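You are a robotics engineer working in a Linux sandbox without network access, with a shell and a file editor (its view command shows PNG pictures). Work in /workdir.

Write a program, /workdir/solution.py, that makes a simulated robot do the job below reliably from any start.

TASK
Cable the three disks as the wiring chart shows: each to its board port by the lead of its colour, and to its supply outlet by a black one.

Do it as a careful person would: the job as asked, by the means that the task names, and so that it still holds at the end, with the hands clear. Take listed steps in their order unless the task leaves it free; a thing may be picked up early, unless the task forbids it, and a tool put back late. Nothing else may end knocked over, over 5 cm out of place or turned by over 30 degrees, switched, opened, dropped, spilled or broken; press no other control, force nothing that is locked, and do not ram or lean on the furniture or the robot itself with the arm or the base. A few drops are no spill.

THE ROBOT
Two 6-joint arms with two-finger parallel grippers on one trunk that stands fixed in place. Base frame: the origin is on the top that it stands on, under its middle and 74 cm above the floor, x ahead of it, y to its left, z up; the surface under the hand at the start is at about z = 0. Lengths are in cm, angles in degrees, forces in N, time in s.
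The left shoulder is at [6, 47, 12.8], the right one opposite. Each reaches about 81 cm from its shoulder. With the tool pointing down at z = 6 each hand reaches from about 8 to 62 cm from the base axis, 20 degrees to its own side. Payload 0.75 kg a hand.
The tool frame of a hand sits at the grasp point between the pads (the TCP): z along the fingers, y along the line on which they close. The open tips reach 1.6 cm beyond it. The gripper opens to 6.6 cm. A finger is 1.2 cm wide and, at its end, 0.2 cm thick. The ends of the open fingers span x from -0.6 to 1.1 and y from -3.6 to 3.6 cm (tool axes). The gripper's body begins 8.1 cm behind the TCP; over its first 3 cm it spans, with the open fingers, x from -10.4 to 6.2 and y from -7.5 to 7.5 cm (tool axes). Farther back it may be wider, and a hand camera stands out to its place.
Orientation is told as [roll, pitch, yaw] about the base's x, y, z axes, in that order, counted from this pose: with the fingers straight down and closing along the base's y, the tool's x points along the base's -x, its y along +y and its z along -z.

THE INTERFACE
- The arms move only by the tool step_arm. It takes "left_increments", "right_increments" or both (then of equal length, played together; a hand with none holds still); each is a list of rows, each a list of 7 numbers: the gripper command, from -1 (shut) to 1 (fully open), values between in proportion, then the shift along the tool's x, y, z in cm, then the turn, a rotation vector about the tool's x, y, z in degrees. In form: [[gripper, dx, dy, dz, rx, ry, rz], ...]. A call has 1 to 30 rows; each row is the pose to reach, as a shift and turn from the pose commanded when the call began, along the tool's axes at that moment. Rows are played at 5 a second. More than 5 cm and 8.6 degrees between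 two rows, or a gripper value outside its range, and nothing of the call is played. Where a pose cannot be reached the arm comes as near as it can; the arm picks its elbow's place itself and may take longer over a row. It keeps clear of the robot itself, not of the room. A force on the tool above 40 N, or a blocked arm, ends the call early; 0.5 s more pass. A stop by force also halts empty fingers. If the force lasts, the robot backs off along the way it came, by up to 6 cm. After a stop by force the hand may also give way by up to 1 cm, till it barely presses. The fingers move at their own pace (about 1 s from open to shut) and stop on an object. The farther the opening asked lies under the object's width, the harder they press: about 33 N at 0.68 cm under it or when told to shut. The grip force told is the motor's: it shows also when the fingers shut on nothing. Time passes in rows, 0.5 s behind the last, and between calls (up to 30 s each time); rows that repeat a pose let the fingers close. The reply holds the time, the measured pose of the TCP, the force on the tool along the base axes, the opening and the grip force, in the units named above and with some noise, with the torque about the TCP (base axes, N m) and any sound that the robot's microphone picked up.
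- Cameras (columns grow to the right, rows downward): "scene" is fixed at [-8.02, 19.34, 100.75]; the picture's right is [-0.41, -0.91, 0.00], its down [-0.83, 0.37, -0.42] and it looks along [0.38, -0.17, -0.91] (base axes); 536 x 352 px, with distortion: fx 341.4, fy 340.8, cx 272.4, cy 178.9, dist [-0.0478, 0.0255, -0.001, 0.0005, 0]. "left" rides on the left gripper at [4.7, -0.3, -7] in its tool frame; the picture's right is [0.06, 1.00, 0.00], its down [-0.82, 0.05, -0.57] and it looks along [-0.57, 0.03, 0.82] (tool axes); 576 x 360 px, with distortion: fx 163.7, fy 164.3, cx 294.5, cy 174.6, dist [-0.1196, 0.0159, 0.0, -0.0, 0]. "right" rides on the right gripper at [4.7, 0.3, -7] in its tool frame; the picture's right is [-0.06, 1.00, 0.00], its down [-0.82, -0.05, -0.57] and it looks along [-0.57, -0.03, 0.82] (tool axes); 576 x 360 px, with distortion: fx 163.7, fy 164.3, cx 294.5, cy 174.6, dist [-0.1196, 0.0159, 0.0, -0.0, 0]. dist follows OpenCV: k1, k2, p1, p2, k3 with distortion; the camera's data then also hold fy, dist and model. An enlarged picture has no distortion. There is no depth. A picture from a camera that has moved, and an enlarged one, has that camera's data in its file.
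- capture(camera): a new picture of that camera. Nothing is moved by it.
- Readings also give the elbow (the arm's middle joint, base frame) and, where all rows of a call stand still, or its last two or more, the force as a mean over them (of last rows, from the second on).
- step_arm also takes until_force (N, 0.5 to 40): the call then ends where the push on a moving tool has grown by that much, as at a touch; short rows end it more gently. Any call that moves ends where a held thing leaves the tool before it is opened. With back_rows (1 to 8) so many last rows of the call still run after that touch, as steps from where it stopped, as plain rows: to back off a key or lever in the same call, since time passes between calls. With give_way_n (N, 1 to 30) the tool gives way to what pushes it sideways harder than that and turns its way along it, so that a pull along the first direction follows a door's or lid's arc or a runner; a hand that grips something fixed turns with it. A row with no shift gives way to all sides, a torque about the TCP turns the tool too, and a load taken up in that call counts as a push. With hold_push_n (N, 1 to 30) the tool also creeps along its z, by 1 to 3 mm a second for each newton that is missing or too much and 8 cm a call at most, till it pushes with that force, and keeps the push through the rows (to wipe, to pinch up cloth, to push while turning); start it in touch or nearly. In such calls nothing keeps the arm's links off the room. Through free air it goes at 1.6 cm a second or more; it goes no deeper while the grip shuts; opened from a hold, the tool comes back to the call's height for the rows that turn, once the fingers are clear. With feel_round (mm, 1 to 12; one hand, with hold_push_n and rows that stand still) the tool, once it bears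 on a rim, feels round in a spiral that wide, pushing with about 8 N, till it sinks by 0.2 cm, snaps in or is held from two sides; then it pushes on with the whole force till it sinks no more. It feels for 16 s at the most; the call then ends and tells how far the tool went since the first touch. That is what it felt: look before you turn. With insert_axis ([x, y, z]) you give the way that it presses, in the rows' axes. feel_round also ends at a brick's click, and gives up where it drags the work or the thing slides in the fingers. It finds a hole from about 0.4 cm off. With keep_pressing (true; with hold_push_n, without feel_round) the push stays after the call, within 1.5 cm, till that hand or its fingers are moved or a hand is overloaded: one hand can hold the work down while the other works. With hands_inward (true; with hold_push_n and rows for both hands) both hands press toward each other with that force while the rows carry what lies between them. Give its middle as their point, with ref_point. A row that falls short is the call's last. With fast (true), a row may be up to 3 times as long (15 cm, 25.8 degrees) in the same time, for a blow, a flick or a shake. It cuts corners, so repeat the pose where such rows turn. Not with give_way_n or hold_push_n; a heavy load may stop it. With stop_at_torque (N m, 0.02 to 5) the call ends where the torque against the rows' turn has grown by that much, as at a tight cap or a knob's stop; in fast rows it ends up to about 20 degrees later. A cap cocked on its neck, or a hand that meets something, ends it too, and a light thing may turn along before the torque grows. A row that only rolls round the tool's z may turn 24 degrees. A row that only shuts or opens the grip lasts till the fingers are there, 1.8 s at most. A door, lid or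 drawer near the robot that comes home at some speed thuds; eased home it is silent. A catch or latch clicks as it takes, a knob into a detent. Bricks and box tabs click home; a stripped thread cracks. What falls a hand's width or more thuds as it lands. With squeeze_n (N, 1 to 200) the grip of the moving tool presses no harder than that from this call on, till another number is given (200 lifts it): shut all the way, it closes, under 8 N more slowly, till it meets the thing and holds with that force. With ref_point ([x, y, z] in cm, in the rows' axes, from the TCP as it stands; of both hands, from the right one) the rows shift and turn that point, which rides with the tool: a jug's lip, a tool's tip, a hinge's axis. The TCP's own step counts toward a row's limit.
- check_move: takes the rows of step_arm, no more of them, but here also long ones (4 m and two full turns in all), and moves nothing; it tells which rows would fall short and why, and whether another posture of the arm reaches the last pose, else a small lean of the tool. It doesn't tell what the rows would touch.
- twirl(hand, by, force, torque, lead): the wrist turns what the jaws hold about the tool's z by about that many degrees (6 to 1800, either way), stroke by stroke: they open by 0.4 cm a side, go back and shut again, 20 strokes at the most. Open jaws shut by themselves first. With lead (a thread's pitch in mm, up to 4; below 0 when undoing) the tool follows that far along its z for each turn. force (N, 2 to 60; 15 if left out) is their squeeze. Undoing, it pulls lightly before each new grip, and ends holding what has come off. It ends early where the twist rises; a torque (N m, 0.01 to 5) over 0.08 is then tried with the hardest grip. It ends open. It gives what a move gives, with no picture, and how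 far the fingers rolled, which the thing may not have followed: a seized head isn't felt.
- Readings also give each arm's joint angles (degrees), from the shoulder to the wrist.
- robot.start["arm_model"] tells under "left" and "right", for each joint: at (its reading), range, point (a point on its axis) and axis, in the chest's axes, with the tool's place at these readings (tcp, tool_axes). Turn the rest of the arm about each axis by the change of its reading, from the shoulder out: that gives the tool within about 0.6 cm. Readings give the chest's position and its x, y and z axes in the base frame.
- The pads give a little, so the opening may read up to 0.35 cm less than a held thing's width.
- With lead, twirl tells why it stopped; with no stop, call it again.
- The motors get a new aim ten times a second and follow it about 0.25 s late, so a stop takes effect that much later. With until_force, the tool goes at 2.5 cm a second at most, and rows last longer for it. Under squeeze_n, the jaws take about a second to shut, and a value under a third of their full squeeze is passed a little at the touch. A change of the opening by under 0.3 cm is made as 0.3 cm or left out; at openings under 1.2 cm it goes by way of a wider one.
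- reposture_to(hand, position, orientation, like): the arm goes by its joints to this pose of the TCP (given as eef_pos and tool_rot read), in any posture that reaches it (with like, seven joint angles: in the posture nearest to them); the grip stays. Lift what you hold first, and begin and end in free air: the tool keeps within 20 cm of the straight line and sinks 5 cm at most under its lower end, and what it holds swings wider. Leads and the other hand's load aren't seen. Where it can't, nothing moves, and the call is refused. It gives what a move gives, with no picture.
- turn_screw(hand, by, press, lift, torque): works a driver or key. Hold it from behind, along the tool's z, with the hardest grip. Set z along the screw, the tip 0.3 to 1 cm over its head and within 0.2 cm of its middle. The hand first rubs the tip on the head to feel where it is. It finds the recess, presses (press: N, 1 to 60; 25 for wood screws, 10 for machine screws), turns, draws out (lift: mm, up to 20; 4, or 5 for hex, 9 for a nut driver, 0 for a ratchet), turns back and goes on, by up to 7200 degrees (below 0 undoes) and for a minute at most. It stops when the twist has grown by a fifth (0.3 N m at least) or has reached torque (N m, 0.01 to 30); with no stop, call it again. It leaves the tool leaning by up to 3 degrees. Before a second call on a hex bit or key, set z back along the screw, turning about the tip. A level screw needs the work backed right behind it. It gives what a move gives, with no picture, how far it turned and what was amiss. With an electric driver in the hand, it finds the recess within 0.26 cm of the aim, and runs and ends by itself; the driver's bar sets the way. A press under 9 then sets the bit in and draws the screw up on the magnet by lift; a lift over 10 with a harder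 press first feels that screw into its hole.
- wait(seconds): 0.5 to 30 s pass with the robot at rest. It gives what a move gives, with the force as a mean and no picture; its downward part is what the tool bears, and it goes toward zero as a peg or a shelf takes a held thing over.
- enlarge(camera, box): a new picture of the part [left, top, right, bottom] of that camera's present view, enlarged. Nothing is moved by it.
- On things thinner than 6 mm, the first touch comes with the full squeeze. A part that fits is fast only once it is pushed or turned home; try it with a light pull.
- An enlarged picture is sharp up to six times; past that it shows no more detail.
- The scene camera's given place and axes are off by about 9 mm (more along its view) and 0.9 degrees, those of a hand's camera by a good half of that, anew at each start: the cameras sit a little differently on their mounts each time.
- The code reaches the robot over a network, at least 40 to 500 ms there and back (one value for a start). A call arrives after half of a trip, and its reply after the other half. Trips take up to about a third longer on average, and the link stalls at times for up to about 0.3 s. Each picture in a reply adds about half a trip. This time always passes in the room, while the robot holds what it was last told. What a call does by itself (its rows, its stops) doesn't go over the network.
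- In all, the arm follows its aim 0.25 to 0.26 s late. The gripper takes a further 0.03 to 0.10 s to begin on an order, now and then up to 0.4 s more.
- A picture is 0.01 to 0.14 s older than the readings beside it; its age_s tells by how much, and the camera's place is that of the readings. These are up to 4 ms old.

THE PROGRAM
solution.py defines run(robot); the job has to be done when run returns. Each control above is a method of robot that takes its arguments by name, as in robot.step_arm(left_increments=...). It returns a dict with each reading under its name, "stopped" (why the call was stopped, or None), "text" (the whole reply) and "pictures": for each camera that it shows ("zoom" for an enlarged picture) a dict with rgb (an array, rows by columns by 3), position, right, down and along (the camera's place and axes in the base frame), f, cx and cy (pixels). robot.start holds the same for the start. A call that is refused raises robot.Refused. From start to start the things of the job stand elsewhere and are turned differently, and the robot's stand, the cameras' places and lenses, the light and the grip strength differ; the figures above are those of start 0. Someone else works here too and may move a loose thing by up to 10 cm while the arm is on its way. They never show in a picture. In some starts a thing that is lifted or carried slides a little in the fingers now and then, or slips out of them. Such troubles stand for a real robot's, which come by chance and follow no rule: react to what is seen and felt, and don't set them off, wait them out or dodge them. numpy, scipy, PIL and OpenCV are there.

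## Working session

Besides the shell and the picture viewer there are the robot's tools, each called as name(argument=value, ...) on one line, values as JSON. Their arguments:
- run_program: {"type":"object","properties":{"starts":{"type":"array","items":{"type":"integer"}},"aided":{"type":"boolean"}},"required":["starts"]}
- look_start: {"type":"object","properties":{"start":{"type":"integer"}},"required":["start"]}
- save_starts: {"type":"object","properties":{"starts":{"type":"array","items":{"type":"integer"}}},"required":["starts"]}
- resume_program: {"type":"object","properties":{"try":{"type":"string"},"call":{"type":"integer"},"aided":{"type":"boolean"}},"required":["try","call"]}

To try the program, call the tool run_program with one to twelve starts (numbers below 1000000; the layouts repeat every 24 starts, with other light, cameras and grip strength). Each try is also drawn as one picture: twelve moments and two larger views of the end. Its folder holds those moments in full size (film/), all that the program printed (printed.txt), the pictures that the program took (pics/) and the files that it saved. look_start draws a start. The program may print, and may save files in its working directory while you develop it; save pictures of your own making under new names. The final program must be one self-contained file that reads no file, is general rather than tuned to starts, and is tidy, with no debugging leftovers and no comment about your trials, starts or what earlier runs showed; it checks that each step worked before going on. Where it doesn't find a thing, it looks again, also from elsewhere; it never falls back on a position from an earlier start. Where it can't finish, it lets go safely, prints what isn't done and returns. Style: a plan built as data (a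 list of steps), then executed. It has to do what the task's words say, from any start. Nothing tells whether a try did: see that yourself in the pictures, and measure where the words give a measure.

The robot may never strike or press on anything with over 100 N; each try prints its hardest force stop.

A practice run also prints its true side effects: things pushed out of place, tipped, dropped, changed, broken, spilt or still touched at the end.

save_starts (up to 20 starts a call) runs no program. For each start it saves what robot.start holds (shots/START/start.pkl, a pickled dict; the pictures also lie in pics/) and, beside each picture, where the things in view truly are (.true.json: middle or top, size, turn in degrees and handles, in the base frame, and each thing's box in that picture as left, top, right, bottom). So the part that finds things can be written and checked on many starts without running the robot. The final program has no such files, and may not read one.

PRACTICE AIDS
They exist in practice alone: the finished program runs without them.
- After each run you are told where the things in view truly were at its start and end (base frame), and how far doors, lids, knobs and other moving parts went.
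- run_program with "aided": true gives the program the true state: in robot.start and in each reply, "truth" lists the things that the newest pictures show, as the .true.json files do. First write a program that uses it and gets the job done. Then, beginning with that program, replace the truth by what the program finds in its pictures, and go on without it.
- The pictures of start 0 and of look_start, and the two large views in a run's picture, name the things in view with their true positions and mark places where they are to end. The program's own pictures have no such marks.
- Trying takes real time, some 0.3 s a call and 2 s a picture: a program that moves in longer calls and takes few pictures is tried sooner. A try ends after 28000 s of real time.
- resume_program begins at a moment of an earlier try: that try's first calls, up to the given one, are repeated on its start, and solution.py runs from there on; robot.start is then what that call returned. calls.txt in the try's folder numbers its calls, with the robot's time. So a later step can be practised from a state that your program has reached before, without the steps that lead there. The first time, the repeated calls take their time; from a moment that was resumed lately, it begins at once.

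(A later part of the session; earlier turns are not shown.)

```bash
cd /workdir && grep -n "feel_round" *.py src_024/*.py | head; ls runs; grep -l "feel" runs/*/calls.txt runs/*/printed.txt 2>/dev/null | head; cat runs/024_start5/printed.txt | cut -c1-220 | head -150
```

```text
x5.py:11:        r=body.read(robot.step_arm(**{f'{arm.side}_increments':[[-1,0,0,0,0,0,0]]*10},hold_push_n=28,feel_round=4,insert_axis=ax)); print(r['text'][:420],r['stopped'])
002_start1
004_start0
005_start0
006_start0
007_start0
008_start0
009_start0
011_start0
012_start0
012_start2
012_start7
013_start3
014_start3
015_start0
015_start2
015_start7
016_start0
017_start10
017_start11
017_start12
017_start14
017_start16
017_start17
017_start21
017_start5
017_start8
017_start9
018_start0
019_start0
020_start0
021_start0
022_start0
022_start5
023_start0
023_start9
024_start0
024_start12
024_start5
024_start9
   {1: ('red', 1, 1), 2: ('yellow', 2, 2), 3: ('blue', 3, 3)} [ 41.69 -16.57   0.19] [23.07 -6.46  0.07] 5.15
   [('redd', 0.62, [-2.0, 9.0]), ('redd', 0.79, [2.0, 12.0]), ('yeld', 0.78, [26.0, 19.0]), ('yeld', 0.76, [21.0, 20.0]), ('blud', 0.77, [30.0, 18.0]), ('blud', 0.76, [35.0, 18.0]), ('blat', 0.82, [6.0, -22.0]), ('blaw',
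   PICK left the data socket of disk 2 7
   close in 0.99 [-0.01  0.15 -0.04  0.16 -0.73  0.4 ]
   close in 0.99 [ 0.01 -0.02  0.01  0.06 -0.69 -0.09]
   at grasp [-0.22  0.21 -0.09 -0.24  0.08 -0.32]
   hold 1.47 0.97 [-0.03  0.02  0.03  0.4  -1.76 -0.12]
   TAKE right board port 2 10
   meeting [ -1.83 -12.    11.  ] -90.0 [100.52  12.31  84.52  28.23 -21.41 151.3 ]
   hanging 0.55 [ 0.18 -0.09 -1.76] [ 0.09 -0.02 -1.  ] -1.94
   close in 0.96 [-0.02 -0.    0.03 -0.09 -0.73 -0.12]
   close in 0.97 [ 0.   -0.04 -0.05  0.16 -1.84  1.11]
   at grasp [-0.02 -0.03  0.06  0.19 -0.07  0.26]
   hold 1.47 0.99 [-0.17 -0.05  0.04  0.68 -9.37  0.58]
   PLUG_IN left the data socket of disk 2 15
   hold 1.47 0.78 [-0.03 -0.01  0.02  0.13  3.32  0.14]
   socket 0.91 [ 0.03  0.07 -0.12 -0.23 -0.07 -0.18]
   err [ 0.01 -0.   -1.03 -0.14  0.07  0.23]
   push 4 [ 0.03 -0.01 -0.69  0.23  0.19 -0.25] [ 0.1 -4.9  9.3]
   push 10 [ 0.01 -0.   -0.53 -0.03 -0.02  0.04] [ 0.  -4.6 14.7]
   push 20 [-0.04 -0.02 -0.08 -0.09  0.17  0.03] [ 0.1  9.  19.5]
   push 31 [-0.04 -0.01 -0.08 -0.04  0.17 -0.1 ] [  1.  -14.2  35.9]
   push 2 [-0.04 -0.03 -0.07  0.06  0.38 -0.03] [  2.1 -10.8   0.9]
   stands out 1.0 0.82 [-0.    0.    0.08 -0.15 -0.29  0.02]
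   PLUG_IN right board port 2 18
   hold 1.47 0.99 [-0.02 -0.    0.03 -0.06  2.03  0.35]
   socket 0.78 [-0.08  0.04 -0.16  0.07  0.56  0.01]
   err [-0.16 -0.09 -1.42  0.12 -0.01  0.42]
   err [ 0.02 -0.01 -1.05 -0.03  0.08 -0.11]
   push 4 [ 0.07 -0.06 -0.62 -0.09 -0.   -0.06] [-0.3 -0.7 10.7]
   push 10 [ 0.07 -0.06 -0.62 -0.02 -0.   -0.29] [ 0.4  3.6 15.8]
   push 20 [ 0.05 -0.04 -0.62 -0.08 -0.2  -0.25] [-1.5 -0.3 27.7]
   push 31 [-0.05 -0.07 -0.56 -0.29 -0.21 -0.25] [ 0.8  2.5 38.5]
   push 2 [ 0.07 -0.2  -0.6  -0.13 -0.28  0.38] [  0.  -12.5  -0.3]
   stands out 0.18 0.51 [ 0.01 -0.   -0.73  0.16 -0.04 -0.  ]
   pull 2 [ 0.1  -0.26 -0.6   0.3  -0.27  0.09] [ 0.8 -6.8 -4.2]
   pull 10 [-0.13 -0.12 -1.    0.4  -0.88 -0.04] [ 0.8 -1.6 -7.1]
   hold 1.47 0.99 [ 0.11 -0.02 -0.08  0.46  2.11 -0.03]
   socket 0.75 [-0.1   0.06 -0.16  0.06  0.61  0.01]
   err [ 0.    0.4  -1.99 -1.2  -0.1  -0.55]
   err [ 0.09 -0.13 -1.56  0.23 -0.29  0.49]
   err [ 0.04  0.19 -1.21 -0.44  0.06 -0.44]
   err [ 0.03 -0.31 -0.86  0.4   0.23  0.51]
   err [-0.02  0.09 -0.94 -0.07 -0.11 -0.38]
   push 4 [ 0.02  0.1  -0.64  0.12  0.1  -0.46] [-0.8 -6.   8.7]
   push 10 [ 0.01  0.08 -0.64  0.   -0.1  -0.3 ] [-1.2  4.6 16.9]
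   push 20 [-0.01  0.06 -0.63 -0.2  -0.1  -0.11] [-1.3 -7.3 25.7]
   push 31 [-0.12 -0.02 -0.53 -0.48 -0.11  0.11] [ 0.5 -2.5 36.3]
   push 2 [-0.17 -0.08 -0.47 -0.21  0.    0.09] [ 0.7 -9.5 -1.4]
   stands out 0.82 0.55 [-0.   -0.   -0.54 -0.76  0.71 -0.01]
   pull 2 [-0.14 -0.08 -0.58  0.47  0.11 -0.41] [ 1.2 -0.2 -6.8]
   pull 10 [-0.35  0.16 -1.6  -0.01 -1.02 -0.69] [ 0.5  6.2 -5.5]
   hold 1.47 1.0 [ 0.03  0.02 -0.12 -0.51  0.48  0.48]
   socket 0.76 [-0.07  0.06 -0.16  0.04  0.61 -0.01]
   err [ 0.08  0.35 -1.77 -0.86 -0.26 -0.36]
   err [-0.04  0.04 -1.63 -0.39 -0.03  0.05]
   push 4 [-0.    0.05 -0.62 -0.51 -0.11 -0.16] [-4.7  3.3 12.6]
   push 10 [-0.02  0.04 -0.62 -0.57 -0.21 -0.13] [-3.  -5.  16.6]
   push 20 [-0.03  0.02 -0.61 -0.93 -0.02  0.02] [ -1.9 -11.3  27.2]
   push 31 [-0.04 -0.07  0.09 -0.9   0.49  0.31] [ 1.6  6.  30.5]
   push 2 [-0.   -0.04  0.11 -0.77  0.59  0.25] [ 0.7 -2.8 -4.6]
   stands out 0.78 0.5 [-0.   -0.01 -0.15 -0.29  0.15 -0.01]
   PICK right the power socket of disk 2 28
   close in 0.87 [-0.1  -0.   -0.03 -0.79 -0.32 -0.05]
   close in 0.85 [ 0.13  0.03 -0.08 -0.09  1.75 -0.17]
   at grasp [-0.05 -0.1  -0.03  0.14 -0.33  0.27]
   hold 2.37 0.86 [ 0.11 -0.06 -0.05 -0.22  2.89 -0.19]
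   CLAMP left supply outlet 2 31
   meeting [-1.83 18.   11.  ] 130.0 [ 85.72  34.44  45.59 -90.13 -44.17 -83.06]
   hanging 0.59 [2.28 1.08 0.5 ] [ 0.15  0.19 -0.97] 20.24
   close in 0.99 [-0.09  0.02  0.06  0.32  1.55  0.49]
   close in 0.99 [ 0.04 -0.02  0.    0.02  1.37  0.71]
   at grasp [-0.02  0.06 -0.02  0.11  0.12 -0.19]
   hold 0.13 0.97 [-0.08 -0.05  0.01  1.49 -0.12  0.38]
   PLUG_IN right the power socket of disk 2 36
   hold 2.4 0.86 [ -0.42  -0.03   0.15   0.5  -14.11  -0.45]
   socket 0.86 [ 0.    0.07 -0.17 -0.01 -0.11 -0.04]
   err [ 0.19 -0.31 -0.86  0.48  0.08  0.38]
   err [-0.02  0.05 -1.26 -0.25  0.37 -0.11]
   push 4 [-0.13  0.12 -0.66 -0.43 -0.21 -0.27] [-2.  -1.4  9.7]
   push 10 [-0.14  0.11 -0.66 -0.51 -0.21 -0.23] [-2.3  2.4 13.7]
   push 20 [-0.13  0.05 -0.62 -0.82 -0.16  0.02] [-2.4 -0.1 26.7]
   push 31 [-0.16  0.02 -0.56 -1.05 -0.09  0.43] [ 0.5  3.9 37.9]
   push 2 [-0.18  0.2  -0.56 -1.05 -0.17 -0.37] [-1.  -3.  -1.6]
   stands out 0.21 0.81 [-0.    0.   -0.63 -0.01  0.2   0.  ]
   pull 2 [-0.18 -0.15 -0.87  0.    0.16  0.09] [-0.9 -4.6 -6.9]
   pull 10 [-0.44 -0.01 -1.47 -0.26 -0.65 -0.47] [-1.2  0.3 -6.5]
   hold 2.4 0.88 [ 0.18  0.06 -0.18 -1.28  8.55  0.55]
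   socket 0.78 [ 0.02  0.05 -0.15 -0.04 -0.05 -0.05]
   err [ 0.03  0.44 -2.05 -1.17 -0.5  -0.35]
   err [ 0.03 -0.09 -1.42 -0.26 -0.05 -0.  ]
   err [ 0.01 -0.05 -1.06  0.14 -0.04 -0.05]
   push 4 [-0.05 -0.07 -0.69  0.09 -0.38 -0.01] [-1.6  1.7 11.8]
   push 10 [-0.07 -0.08 -0.57  0.15 -0.28 -0.14] [-1.8 -6.4 13.3]
   push 20 [-0.06 -0.08 -0.13  0.07 -0.01 -0.  ] [ 2.2  6.8 27.1]
the arm stopped: stopped in row 7 (right hand): the force on the tool passed its limit at 40 N (the readings are from after the stop); the commanded pose is now the measured one
   push 31 [-0.05 -0.04 -0.1  -0.06 -0.12 -0.05] [ 1.3 -2.2 -2.4]
   push 2 [-0.04 -0.04 -0.11 -0.06 -0.02  0.15] [ 0.7 -7.6 -5. ]
   stands out 0.96 0.74 [-0.   -0.01  0.06  0.13  0.19 -0.04]
   PASS_OVER right supply outlet 2 42
   hold 0.13 0.66 [ 0.44 -0.31 -0.27  3.21 -2.15  3.51]
   close in 0.59 [ 1.19  0.14 -0.27 -0.36 -0.09  2.3 ]
   close in 0.67 [-0.28 -0.    0.1  -0.37 -8.48  1.71]
   close in 0.71 [-0.12  0.03  0.39  0.77  9.74 -1.16]
   close in 0.7 [-0.02 -0.    0.   -0.03  0.18 -0.45]
   at grasp [ 0.51  0.   -0.02 -0.22  0.68 -0.07]
the black lead from the power socket of disk 2 to supply outlet 2: the right hand has missed the plug
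   hold 0.13 0.67 [-0.08  0.    0.06  0.14  0.5  -0.51]
   PASS_OVER right supply outlet 2 48
   hold 0.13 0.63 [-0.81  0.   -0.12  1.04 -0.19 -0.71]
   close in 0.73 [-0.89  0.21  1.01  0.2   1.08 -0.17]
   close in 0.76 [-0.04 -0.01  0.03  0.11  1.23  0.47]
   close in 0.7 [-0.24 -0.01 -0.1   0.08  0.51 -0.  ]
   close in 0.62 [ 0.02  0.01  0.11 -0.18  0.23  0.08]
   at grasp [ 0.05  0.    0.07  0.25 -0.08  0.38]
the black lead from the power socket of disk 2 to supply outlet 2: the right hand has missed the plug
   hold 0.13 0.66 [-0.09  0.01  0.37  0.05 -1.33  2.17]
   PASS_OVER right supply outlet 2 54
   hold 0.13 0.58 [ 0.86 -0.02 -0.45 -1.31 -0.79  2.44]
   close in 0.63 [ 1.2   0.1  -0.36 -0.26 -0.82  0.07]
   close in 0.74 [-0.25 -0.01  0.1  -0.15 -7.64  1.09]
   close in 0.68 [-0.13 -0.01  0.28  0.22  2.17  0.43]
   close in 0.68 [-0.02  0.    0.13 -0.    0.19  1.85]
   at grasp [ 0.29  0.14 -0.05  0.02  0.02  0.22]
the black lead from the power socket of disk 2 to supply outlet 2: the right hand has missed the plug
   hold 0.13 0.55 [ 0.22 -0.02 -0.03  0.82  7.47  0.9 ]
   PASS_OVER right supply outlet 2 60
   hold 0.13 0.68 [ 0.17  0.06 -0.27 -1.26 -2.47 -1.09]
   close in 0.6 [ 1.71  0.02 -0.18  0.77 -0.37  1.03]
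   close in 0.63 [ 0.08 -0.    0.12  0.22  1.56  0.37]
   close in 0.68 [-0.3   0.04  0.16 -0.39  1.13  0.39]
   close in 0.7 [ 0.01 -0.   -0.01  0.03  0.52  0.6 ]
   at grasp [-0.05 -0.03 -0.01  0.15 -0.36  0.07]
the black lead from the power socket of disk 2 to supply outlet 2: the right hand has missed the plug
   hold 0.13 0.73 [ 0.05 -0.   -0.03 -0.33 -1.39 -1.23]
   PASS_OVER right supply outlet 2 66
   hold 0.13 0.66 [-0.28 -0.1   0.2   1.34  0.15 -1.68]
   close in 0.62 [ 0.9   0.12 -0.03 -0.26 -0.09  2.81]
   close in 0.69 [-0.32  0.    0.11 -0.38 -9.35  1.13]
   close in 0.72 [-0.2  -0.    0.4   1.11  1.55  1.39]
   close in 0.76 [-0.27  0.02  0.05 -0.31 -8.11 -0.62]
   at grasp [-0.11 -0.06  0.11  0.38 -0.35 -0.08]
the black lead from the power socket of disk 2 to supply outlet 2: the right hand has missed the plug
   hold 0.13 0.68 [-0.    0.01 -0.03 -0.05 -0.35  0.03]
   PASS_OVER right supply outlet 2 72
   hold 0.13 0.68 [ 0.14  0.11 -0.1  -1.41 -0.98  1.13]
   close in 0.56 [ 1.62  0.01 -0.35  0.67 -1.5   0.4 ]
   close in 0.64 [ 0.01  0.   -0.01 -0.08 -0.03  0.49]
   close in 0.63 [-0.19  0.06  0.15 -0.29  1.42  0.46]
   close in 0.64 [ 0.01 -0.   -0.01 -0.04  0.73  0.29]
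```

```bash
cd /workdir && cat x5.py; for d in runs/019_start0 runs/020_start0 runs/021_start0; do echo == $d; ls $d; head -c 2500 $d/printed.txt; done; tail -5 runs/024_start5/calls.txt
```

```text
def find(body,arm,colour,c,size=(30,24)):
    watch(body,arm,c,outward(arm),-12*DEG,36)
    p=body.look(arm,cube(c,(size[0]/2,size[1]/2,0))); return [f for f in plugs_on_table(p,[colour],c,size,lambda P: True) if f[0]>0.45]
def push(body,end,mode):
    arm=end.arm; robot=body.robot
    for h in (2.0,0.35):
        body.nudge(arm,raised(body.room.tray@end.socket if h==2 else sock,NOSE+h)@inverse(end.place)); sock=sight_socket(body,end); note('err',difference(sock,end.plug)/U6)
    body.nudge(arm,raised(sock,NOSE+0.2)@inverse(end.place)); note('before',difference(sock,end.plug)/U6,arm.force)
    if mode=='feel':
        ax=(arm.command[:3,:3].T@sock[:3,2]).tolist(); c0=arm.command
        r=body.read(robot.step_arm(**{f'{arm.side}_increments':[[-1,0,0,0,0,0,0]]*10},hold_push_n=28,feel_round=4,insert_axis=ax)); print(r['text'][:420],r['stopped'])
        arm.take_command_from_reading()
    else:
        for d in (0.6,0.2,-0.2,-0.5,-0.8):
            if d==0.6: h0=arm.hand_at(arm.aim); z0=-difference(sock,end.plug)[2]
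            try: body.glide(arm,raised(h0,d-z0),speed=0.5)
            except Trouble as e: print(e); break
            note('push',d,difference(sock,end.plug)/U6,arm.force)
    note('after',difference(sock,end.plug)/U6,arm.force)
    TAG[0]='seated'; p=body.look(arm,around(end.plug,(1,2.5,3))); p.e['sock']=sock; p.e['place']=end.plug; truth(robot,'',arm.side)
    body.grip(arm,end.kind.width+0.6); note('opened',difference(sock,end.plug)/U6,arm.force)
    end.become('seated',None,sock); withdraw(body,arm,end.kind.width+0.6); body.synchronise(arm)
    p=body.look(arm,around(sock,(1,2.5,3))); p.e['sock']=sock
def run(robot):
  body=begin(robot); tray=body.room.tray; L,R=body.arms
  leads=leads_for(body.room,{1:('red',1,1),2:('yellow',2,2),3:('blue',3,3)})
  try:
    rest(body,R)
    lead=body.room.lead=leads[2]; d,n=lead.ends
    TAG[0]='pick'; f=find(body,L,'yellow',apply(tray,(-4,24,0)))[0]; pick(body,lead,n,L,f[3],gripping(depth=0))
    hang(body,lead,n); TAG[0]='take'; take(body,lead,d,R)
    TAG[0]='in'; bring(body,lead,d); robot.capture(camera='scene'); push(body,d,'feel'); rest(body,R)
    TAG[0]='in'; bring(body,lead,n); push(body,n,'pos'); rest(body,L); body.room.wired=True
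    lead=body.room.lead=leads[3]; d,n=lead.ends
    TAG[0]='pick'; f=[f for f in find(body,R,'black',apply(tray,(0,-24,0))) if f[2] is WIDE][0]; pick(body,lead,d,R,f[3],gripping(depth=0))
    hang(body,lead,d); TAG[0]='clamp'; clamp(body,lead,n,L)
    TAG[0]='in'; bring(body,lead,d); robot.capture(camera='scene'); push(body,d,'pos'); rest(body,R)
  finally: dump(body)
== runs/019_start0
calls.txt
film
film.png
log.pkl
pics
printed.txt
solution.py
   close in 0.94 [ 0.02  0.01 -0.2   0.25 -0.15  0.05]
   close in 0.87 [ 0.03 -0.   -0.03  0.07 -0.59  0.18]
   at grasp [ 0.02  0.11  0.02 -0.24  0.09  0.03]
   hold 1.48 0.97 [-0.07  0.16  0.02  0.27 -1.28  0.03]
   meeting [17.29  0.   12.  ] 90.0 [ 68.39  -8.09 105.94 130.45  29.34  50.08]
   hanging 0.62 [-0.04 -0.4  -0.89] [-0.06  0.02 -1.  ] 8.7
   close in 0.88 [ 0.11  0.04 -0.09  0.11  3.01  1.86]
   close in 0.78 [-0.03  0.01  0.02 -0.06  1.31 -0.57]
   at grasp [ 0.09  0.02  0.09 -0.    0.24  0.24]
   hold 1.48 0.94 [ 0.07  0.03 -0.03 -0.15 -1.09  0.05]
   hold 1.48 0.97 [-0.   -0.01  0.01  0.13  0.19  0.01]
   socket 0.89 [-0.   -0.22 -0.08  0.29  0.01  0.18]
   err [-0.08  0.49 -3.12 -0.41 -0.36 -0.91]
   hold 1.48 0.97 [ 0.02  0.   -0.01 -0.03 -0.13 -0.04]
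   socket 0.89 [-0.   -0.23 -0.07  0.28 -0.01  0.14]
   err [ 0.07 -0.07 -0.97 -0.02  0.19  0.02]
   before [-0.11 -0.06 -1.05  0.09 -0.32  0.06] [-1.9 -2.8  2. ]
t: 171.9
left_eef_pos: [37.92, 11.9, 19.47]
left_tool_rot: [-3.8, -49.7, -48.5]
left_contact_force: [-2.4, 2.5, -2.0]
left_mean force: [-7.76, 7.58, -4.25]
left_torque: [-0.26, -0.24, 0.11]
left_gripper_width: 1.48
left_grasp_force: 32.7
left_joint angles: [45.0, -3.1, 0.0, 114.0, 18.5, 20.7, -19.7]
left_elbow: [8.98, 44.0, 43.1]
right_eef_pos: [42.95, -4.47, 13.88]
right_tool_rot: [-0.4, -48.7, 0.4]
right_contact_fo stopped in row 10 (right hand): it sank and bears again, or is held from two sides; the commanded pose is now the measured one
   after [-0.23  0.12 -0.05 -1.14 -2.87 -0.83] [-0.2  1.1  0.3]
     T red [11.5, 6.5, 0.4] [0.8, 1.6, 3.0] yaw 102.0 tilt 90
     T red [16.2, 7.5, 0.4] [0.8, 1.6, 3.0] yaw 102.0 tilt 90
     T bla [12.4, -17.1, 0.4] [0.8, 2.5, 3.0] yaw -86.0 tilt 90
     T bla [17.2, -16.8, 0.6] [1.1, 1.6, 3.0] yaw -86.0 tilt 90
     T yel [43.5, -3.3, 12.8] [0.8, 1.6, 3.0] yaw -179.0 tilt 1
     T yel [38.3, 10.8, 17.2] [0.8, 1.6, 3.0] yaw -55.0 tilt 3
     T bla [30.0, -31.2, 0.4] [0.8, 2.5, 3.0] yaw -66.0 tilt 90
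     T bla [34.3, -29.2, 0.6] [1.1, 1.6, 3.0] yaw -66.0 tilt 90
     T blu [38.9, 21.8, 0.4] [0.8, 1.6, 3.0] yaw 96.0 tilt 90
     T blu [43.7, 21.0, 0.4] [0.8, 1.6, 3.0] yaw 71.0 tilt 90
   opened [-0.19  0.12  0.01 -1.2  -2.77 -0.8 ] [ 0.8  1.5 -0.1]
   hold 1.48 0.92 [-0.01  0.02 -0.01 -0.81 -0.48 -0.19]
   socket 0.66 [-0.13  0.37 -0.11  0.04  0.27 -0.15]
   err [-0.02 -0.72 -3.01 -0.55 -0.81  0.44]
   hold 1.48 0.99 [-0.02 -0.    0.01  0.3  -0.56 -0.15]
   socket 0.67 [-0.12  0.39 -0.11  0.== runs/020_start0
calls.txt
film
film.png
log.pkl
pics
printed.txt
solution.py
   {1: ('red', 1, 1), 2: ('yellow', 2, 2), 3: ('blue', 3, 3)} [ 50.24 -15.4    0.12] [34.27 -5.06  0.03] 0.42
   [('redd', 0.61, [11.0, 7.0]), ('redd', 0.82, [16.0, 8.0]), ('yeld', 0.82, [32.0, 18.0]), ('yeld', 0.79, [27.0, 20.0]), ('blud', 0.79, [43.0, 21.0]), ('blud', 0.79, [39.0, 22.0]), ('blaw', 0.88, [12.0, -17.0]), ('blat', 0.87, [17.0, -17.0]), ('blaw', 0.87, [30.0, -31.0]), ('blat', 0.84, [34.0, -29.0]), ('blaw', 0.84, [41.0, -26.0]), ('blat', 0.77, [46.0, -26.0])]
pick left board port 2 7
   close in 0.95 [-0.   -0.   -0.24 -0.09  0.02  0.15]
   close in 0.99 [-0.03  0.05 -0.04 -0.03 -0.45  0.01]
   at grasp [-0.01 -0.15 -0.05  0.14  0.6  -0.01]
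   hold 1.48 1.0 [-0.03 -0.14  0.05  0.33 -0.43  0.04]
take right the data socket of disk 2 10
   meeting [17.27 -6.   17.  ] -90.0 [ 71.99   1.87  83.83 111.48  19.4   70.76]
   hanging 0.67 [ 1.63 -0.08 -0.36] [ 0.09 -0.   -1.  ] -4.37
   close in 0.96 [ 0.09  0.01 -0.1  -0.05  1.31  1.29]
   close in 0.99 [ 0.04  0.04 -0.04  0.07  0.5   0.91]
   at grasp [ 0.06  0.07  0.15 -0.08  0.33  0.26]
   hold 1.48 0.99 [ 0.    0.06 -0.02 -0.33 -0.45  0.2 ]
plug_in right the data socket of disk 2 15
   hold 1.48 0.99 [-0.   -0.01  0.    0.24  0.39 -0.08]
   socket 0.9 [-0.05 -0.06 -0.08  0.09  0.02 -0.04]
   err [ 0.   -0.03 -1.11 -0.24  0.25  0.04]
   pressed [-0.28  0.1  -0.03 -1.26 -2.9  -0.57]
   stands out 0.4 0.78 [-0.18  0.03 -0.02 -1.2  -3.21 -0.49]
plug_in left board port 2 18
   hold 1.48 0.89 [-0.01  0.01  0.   -0.16 -1.22  0.05]
   socket 0.64 [-0.13  0.15 -0.09  0.38  0.28  0.23]
   err [ 0.13  0.11 -1.17 -0.11  0.33 -0.21]
   err [-0.08  0.13 -1.02 -0.5  -0.05  0.14]
   err [-0.03  0.05 -0.97 -0.12  0.12 -0.2 ]
   pressed [-0.07 -0.05  0.06  2.7  -2.7   0.97]
   stands out 0.6 0.54 [-0.12 -0.04  0.29  1.67 -2.32  1.31]
pick right the power socket of disk 2 21
   close in 0.8 [-0.1   0.03 -0.07 -0.02  0.16 -0.08]
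   close in 0.84 [-0.01 -0.01 -0.    0.05 -0.15 -0.03]
   at grasp [-0.06 -0.   -0.06  0.08 -0.2   0.48]
   hold 2.39 0.78 [ 0.03  0.1   0.04 -0.53 -0.32  0.32]
clamp left supply outlet 2 24
   meeting [13.27 12.   11.  ] 90.0 [ 80.02  11.45  82.54 145.44  17.72  34.78]
   hanging 0.55 [ 3.22 -0.13  2.06] [ 0.24 -0.12 -0.96] 8.93
   close in 0.87 [-0.03 -0.84 -0.11 -1.27  1.37  1.89]
   close in 0.61 [-0.06  0.75 -0.14 -1.14  1.36 -1.28]
   at grasp [ 0.2  -0.01  0.01  0.36  0.56 -0.11]
   hold 0.26 0.16 [-0.04 -0.14  0.03 -1.5   0.64 -0.13]
TROUBLE the plug isn't where the left hand should h== runs/021_start0
calls.txt
film
film.png
log.pkl
pics
printed.txt
solution.py
   {1: ('red', 1, 1), 2: ('yellow', 2, 2), 3: ('blue', 3, 3)} [ 50.23 -15.44   0.12] [34.26 -5.04  0.03] 0.43
   [('redd', 0.61, [11.0, 6.0]), ('redd', 0.81, [16.0, 8.0]), ('yeld', 0.82, [32.0, 18.0]), ('yeld', 0.8, [27.0, 20.0]), ('blud', 0.79, [43.0, 21.0]), ('blud', 0.8, [39.0, 22.0]), ('blat', 0.86, [17.0, -17.0]), ('blaw', 0.88, [12.0, -17.0]), ('blaw', 0.86, [30.0, -31.0]), ('blat', 0.84, [34.0, -29.0]), ('blaw', 0.84, [41.0, -26.0]), ('blat', 0.77, [46.0, -26.0])]
pick left board port 2 7
   close in 0.95 [-0.02  0.03 -0.26 -0.22 -0.18  0.28]
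   close in 0.94 [ 0.01 -0.   -0.01 -0.01  0.05  0.11]
   close in 1.0 [-0.06  0.05 -0.03  0.03 -0.62 -0.04]
   at grasp [ 0.09 -0.07 -0.03 -0.07  0.3  -0.06]
   hold 1.48 1.0 [ 0.02 -0.08  0.01  0.3  -0.54  0.14]
take right the data socket of disk 2 11
   meeting [17.26 -6.   17.  ] -90.0 [ 71.99   2.02  83.37 110.25  19.3   71.75]
   hanging 0.64 [ 1.62 -0.22 -0.36] [ 0.08 -0.01 -1.  ] -6.29
   close in 1.0 [ 0.05 -0.01 -0.09 -0.    0.63  0.89]
   close in 0.99 [ 0.03  0.04 -0.01  0.05  1.36 -0.41]
   at grasp [-0.06  0.02  0.13  0.13 -0.11  0.36]
   hold 1.48 0.97 [ 0.03 -0.03 -0.03 -0.22 -1.3   0.31]
plug_in right the data socket of disk 2 16
   hold 1.48 1.0 [-0.01 -0.01  0.01  0.27  0.92 -0.25]
   socket 0.89 [-0.05 -0.12 -0.07  0.08  0.02 -0.04]
   err [ 0.03 -0.01 -0.99  0.08  0.27 -0.01]
   stopped in row 10 (right hand): it sank and bears again, or is held from two sides; the commanded pose is now the measured one []
   pressed [-0.27  0.17 -0.02 -1.4  -3.14 -0.97]
   stands out 0.4 0.8 [-0.14  0.02  0.01 -0.79 -3.49 -0.98]
plug_in left board port 2 19
   hold 1.48 0.92 [-0.02  0.02  0.   -0.24 -1.49  0.21]
   socket 0.65 [-0.11  0.13 -0.07  0.41  0.33  0.26]
   err [-0.02  0.06 -1.25  0.17  0.1  -0.45]
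   stopped in row 10 (left hand): it sank and bears again, or is held from two sides; the commanded pose is now the measured one []
   pressed [-0.1  -0.02  0.01  1.17 -1.84 -0.16]
   stands out 0.54 0.51 [-0.06 -0.02  0.27  0.4  -1.83 -0.04]
pick right the power socket of disk 2 22
   close in 0.88 [-0.18 -0.   -0.02  0.52  0.18  0.38]
   close in 0.84 [ 0.07  0.02 -0.03 -0.22 -0.15 -0.34]
   at grasp [ 0.06  0.16  0.04 -0.25 -0.08  0.03]
   hold 2.39 0.8 [-0.01  0.15  0.   -0.22 -0.31  0.32]
clamp left supply outlet 2 25
   meeting [13.26  6.   11.  ] 90.0 [ 78.53   0.19  96.74 146.67  20.65  33.36]
   hanging 0.22 [ 3.24 -0.05  2.83] [ 0.31 -0.31 -0.9 ] -68.21
   hanging 0.76 [ 3.13 -0.22  2.61] [ 0599 1149.7 s step_arm
600 1154.7 s step_arm
601 1159.5 s step_arm
602 1159.5 s enlarge
603 1164.1 s step_arm
```

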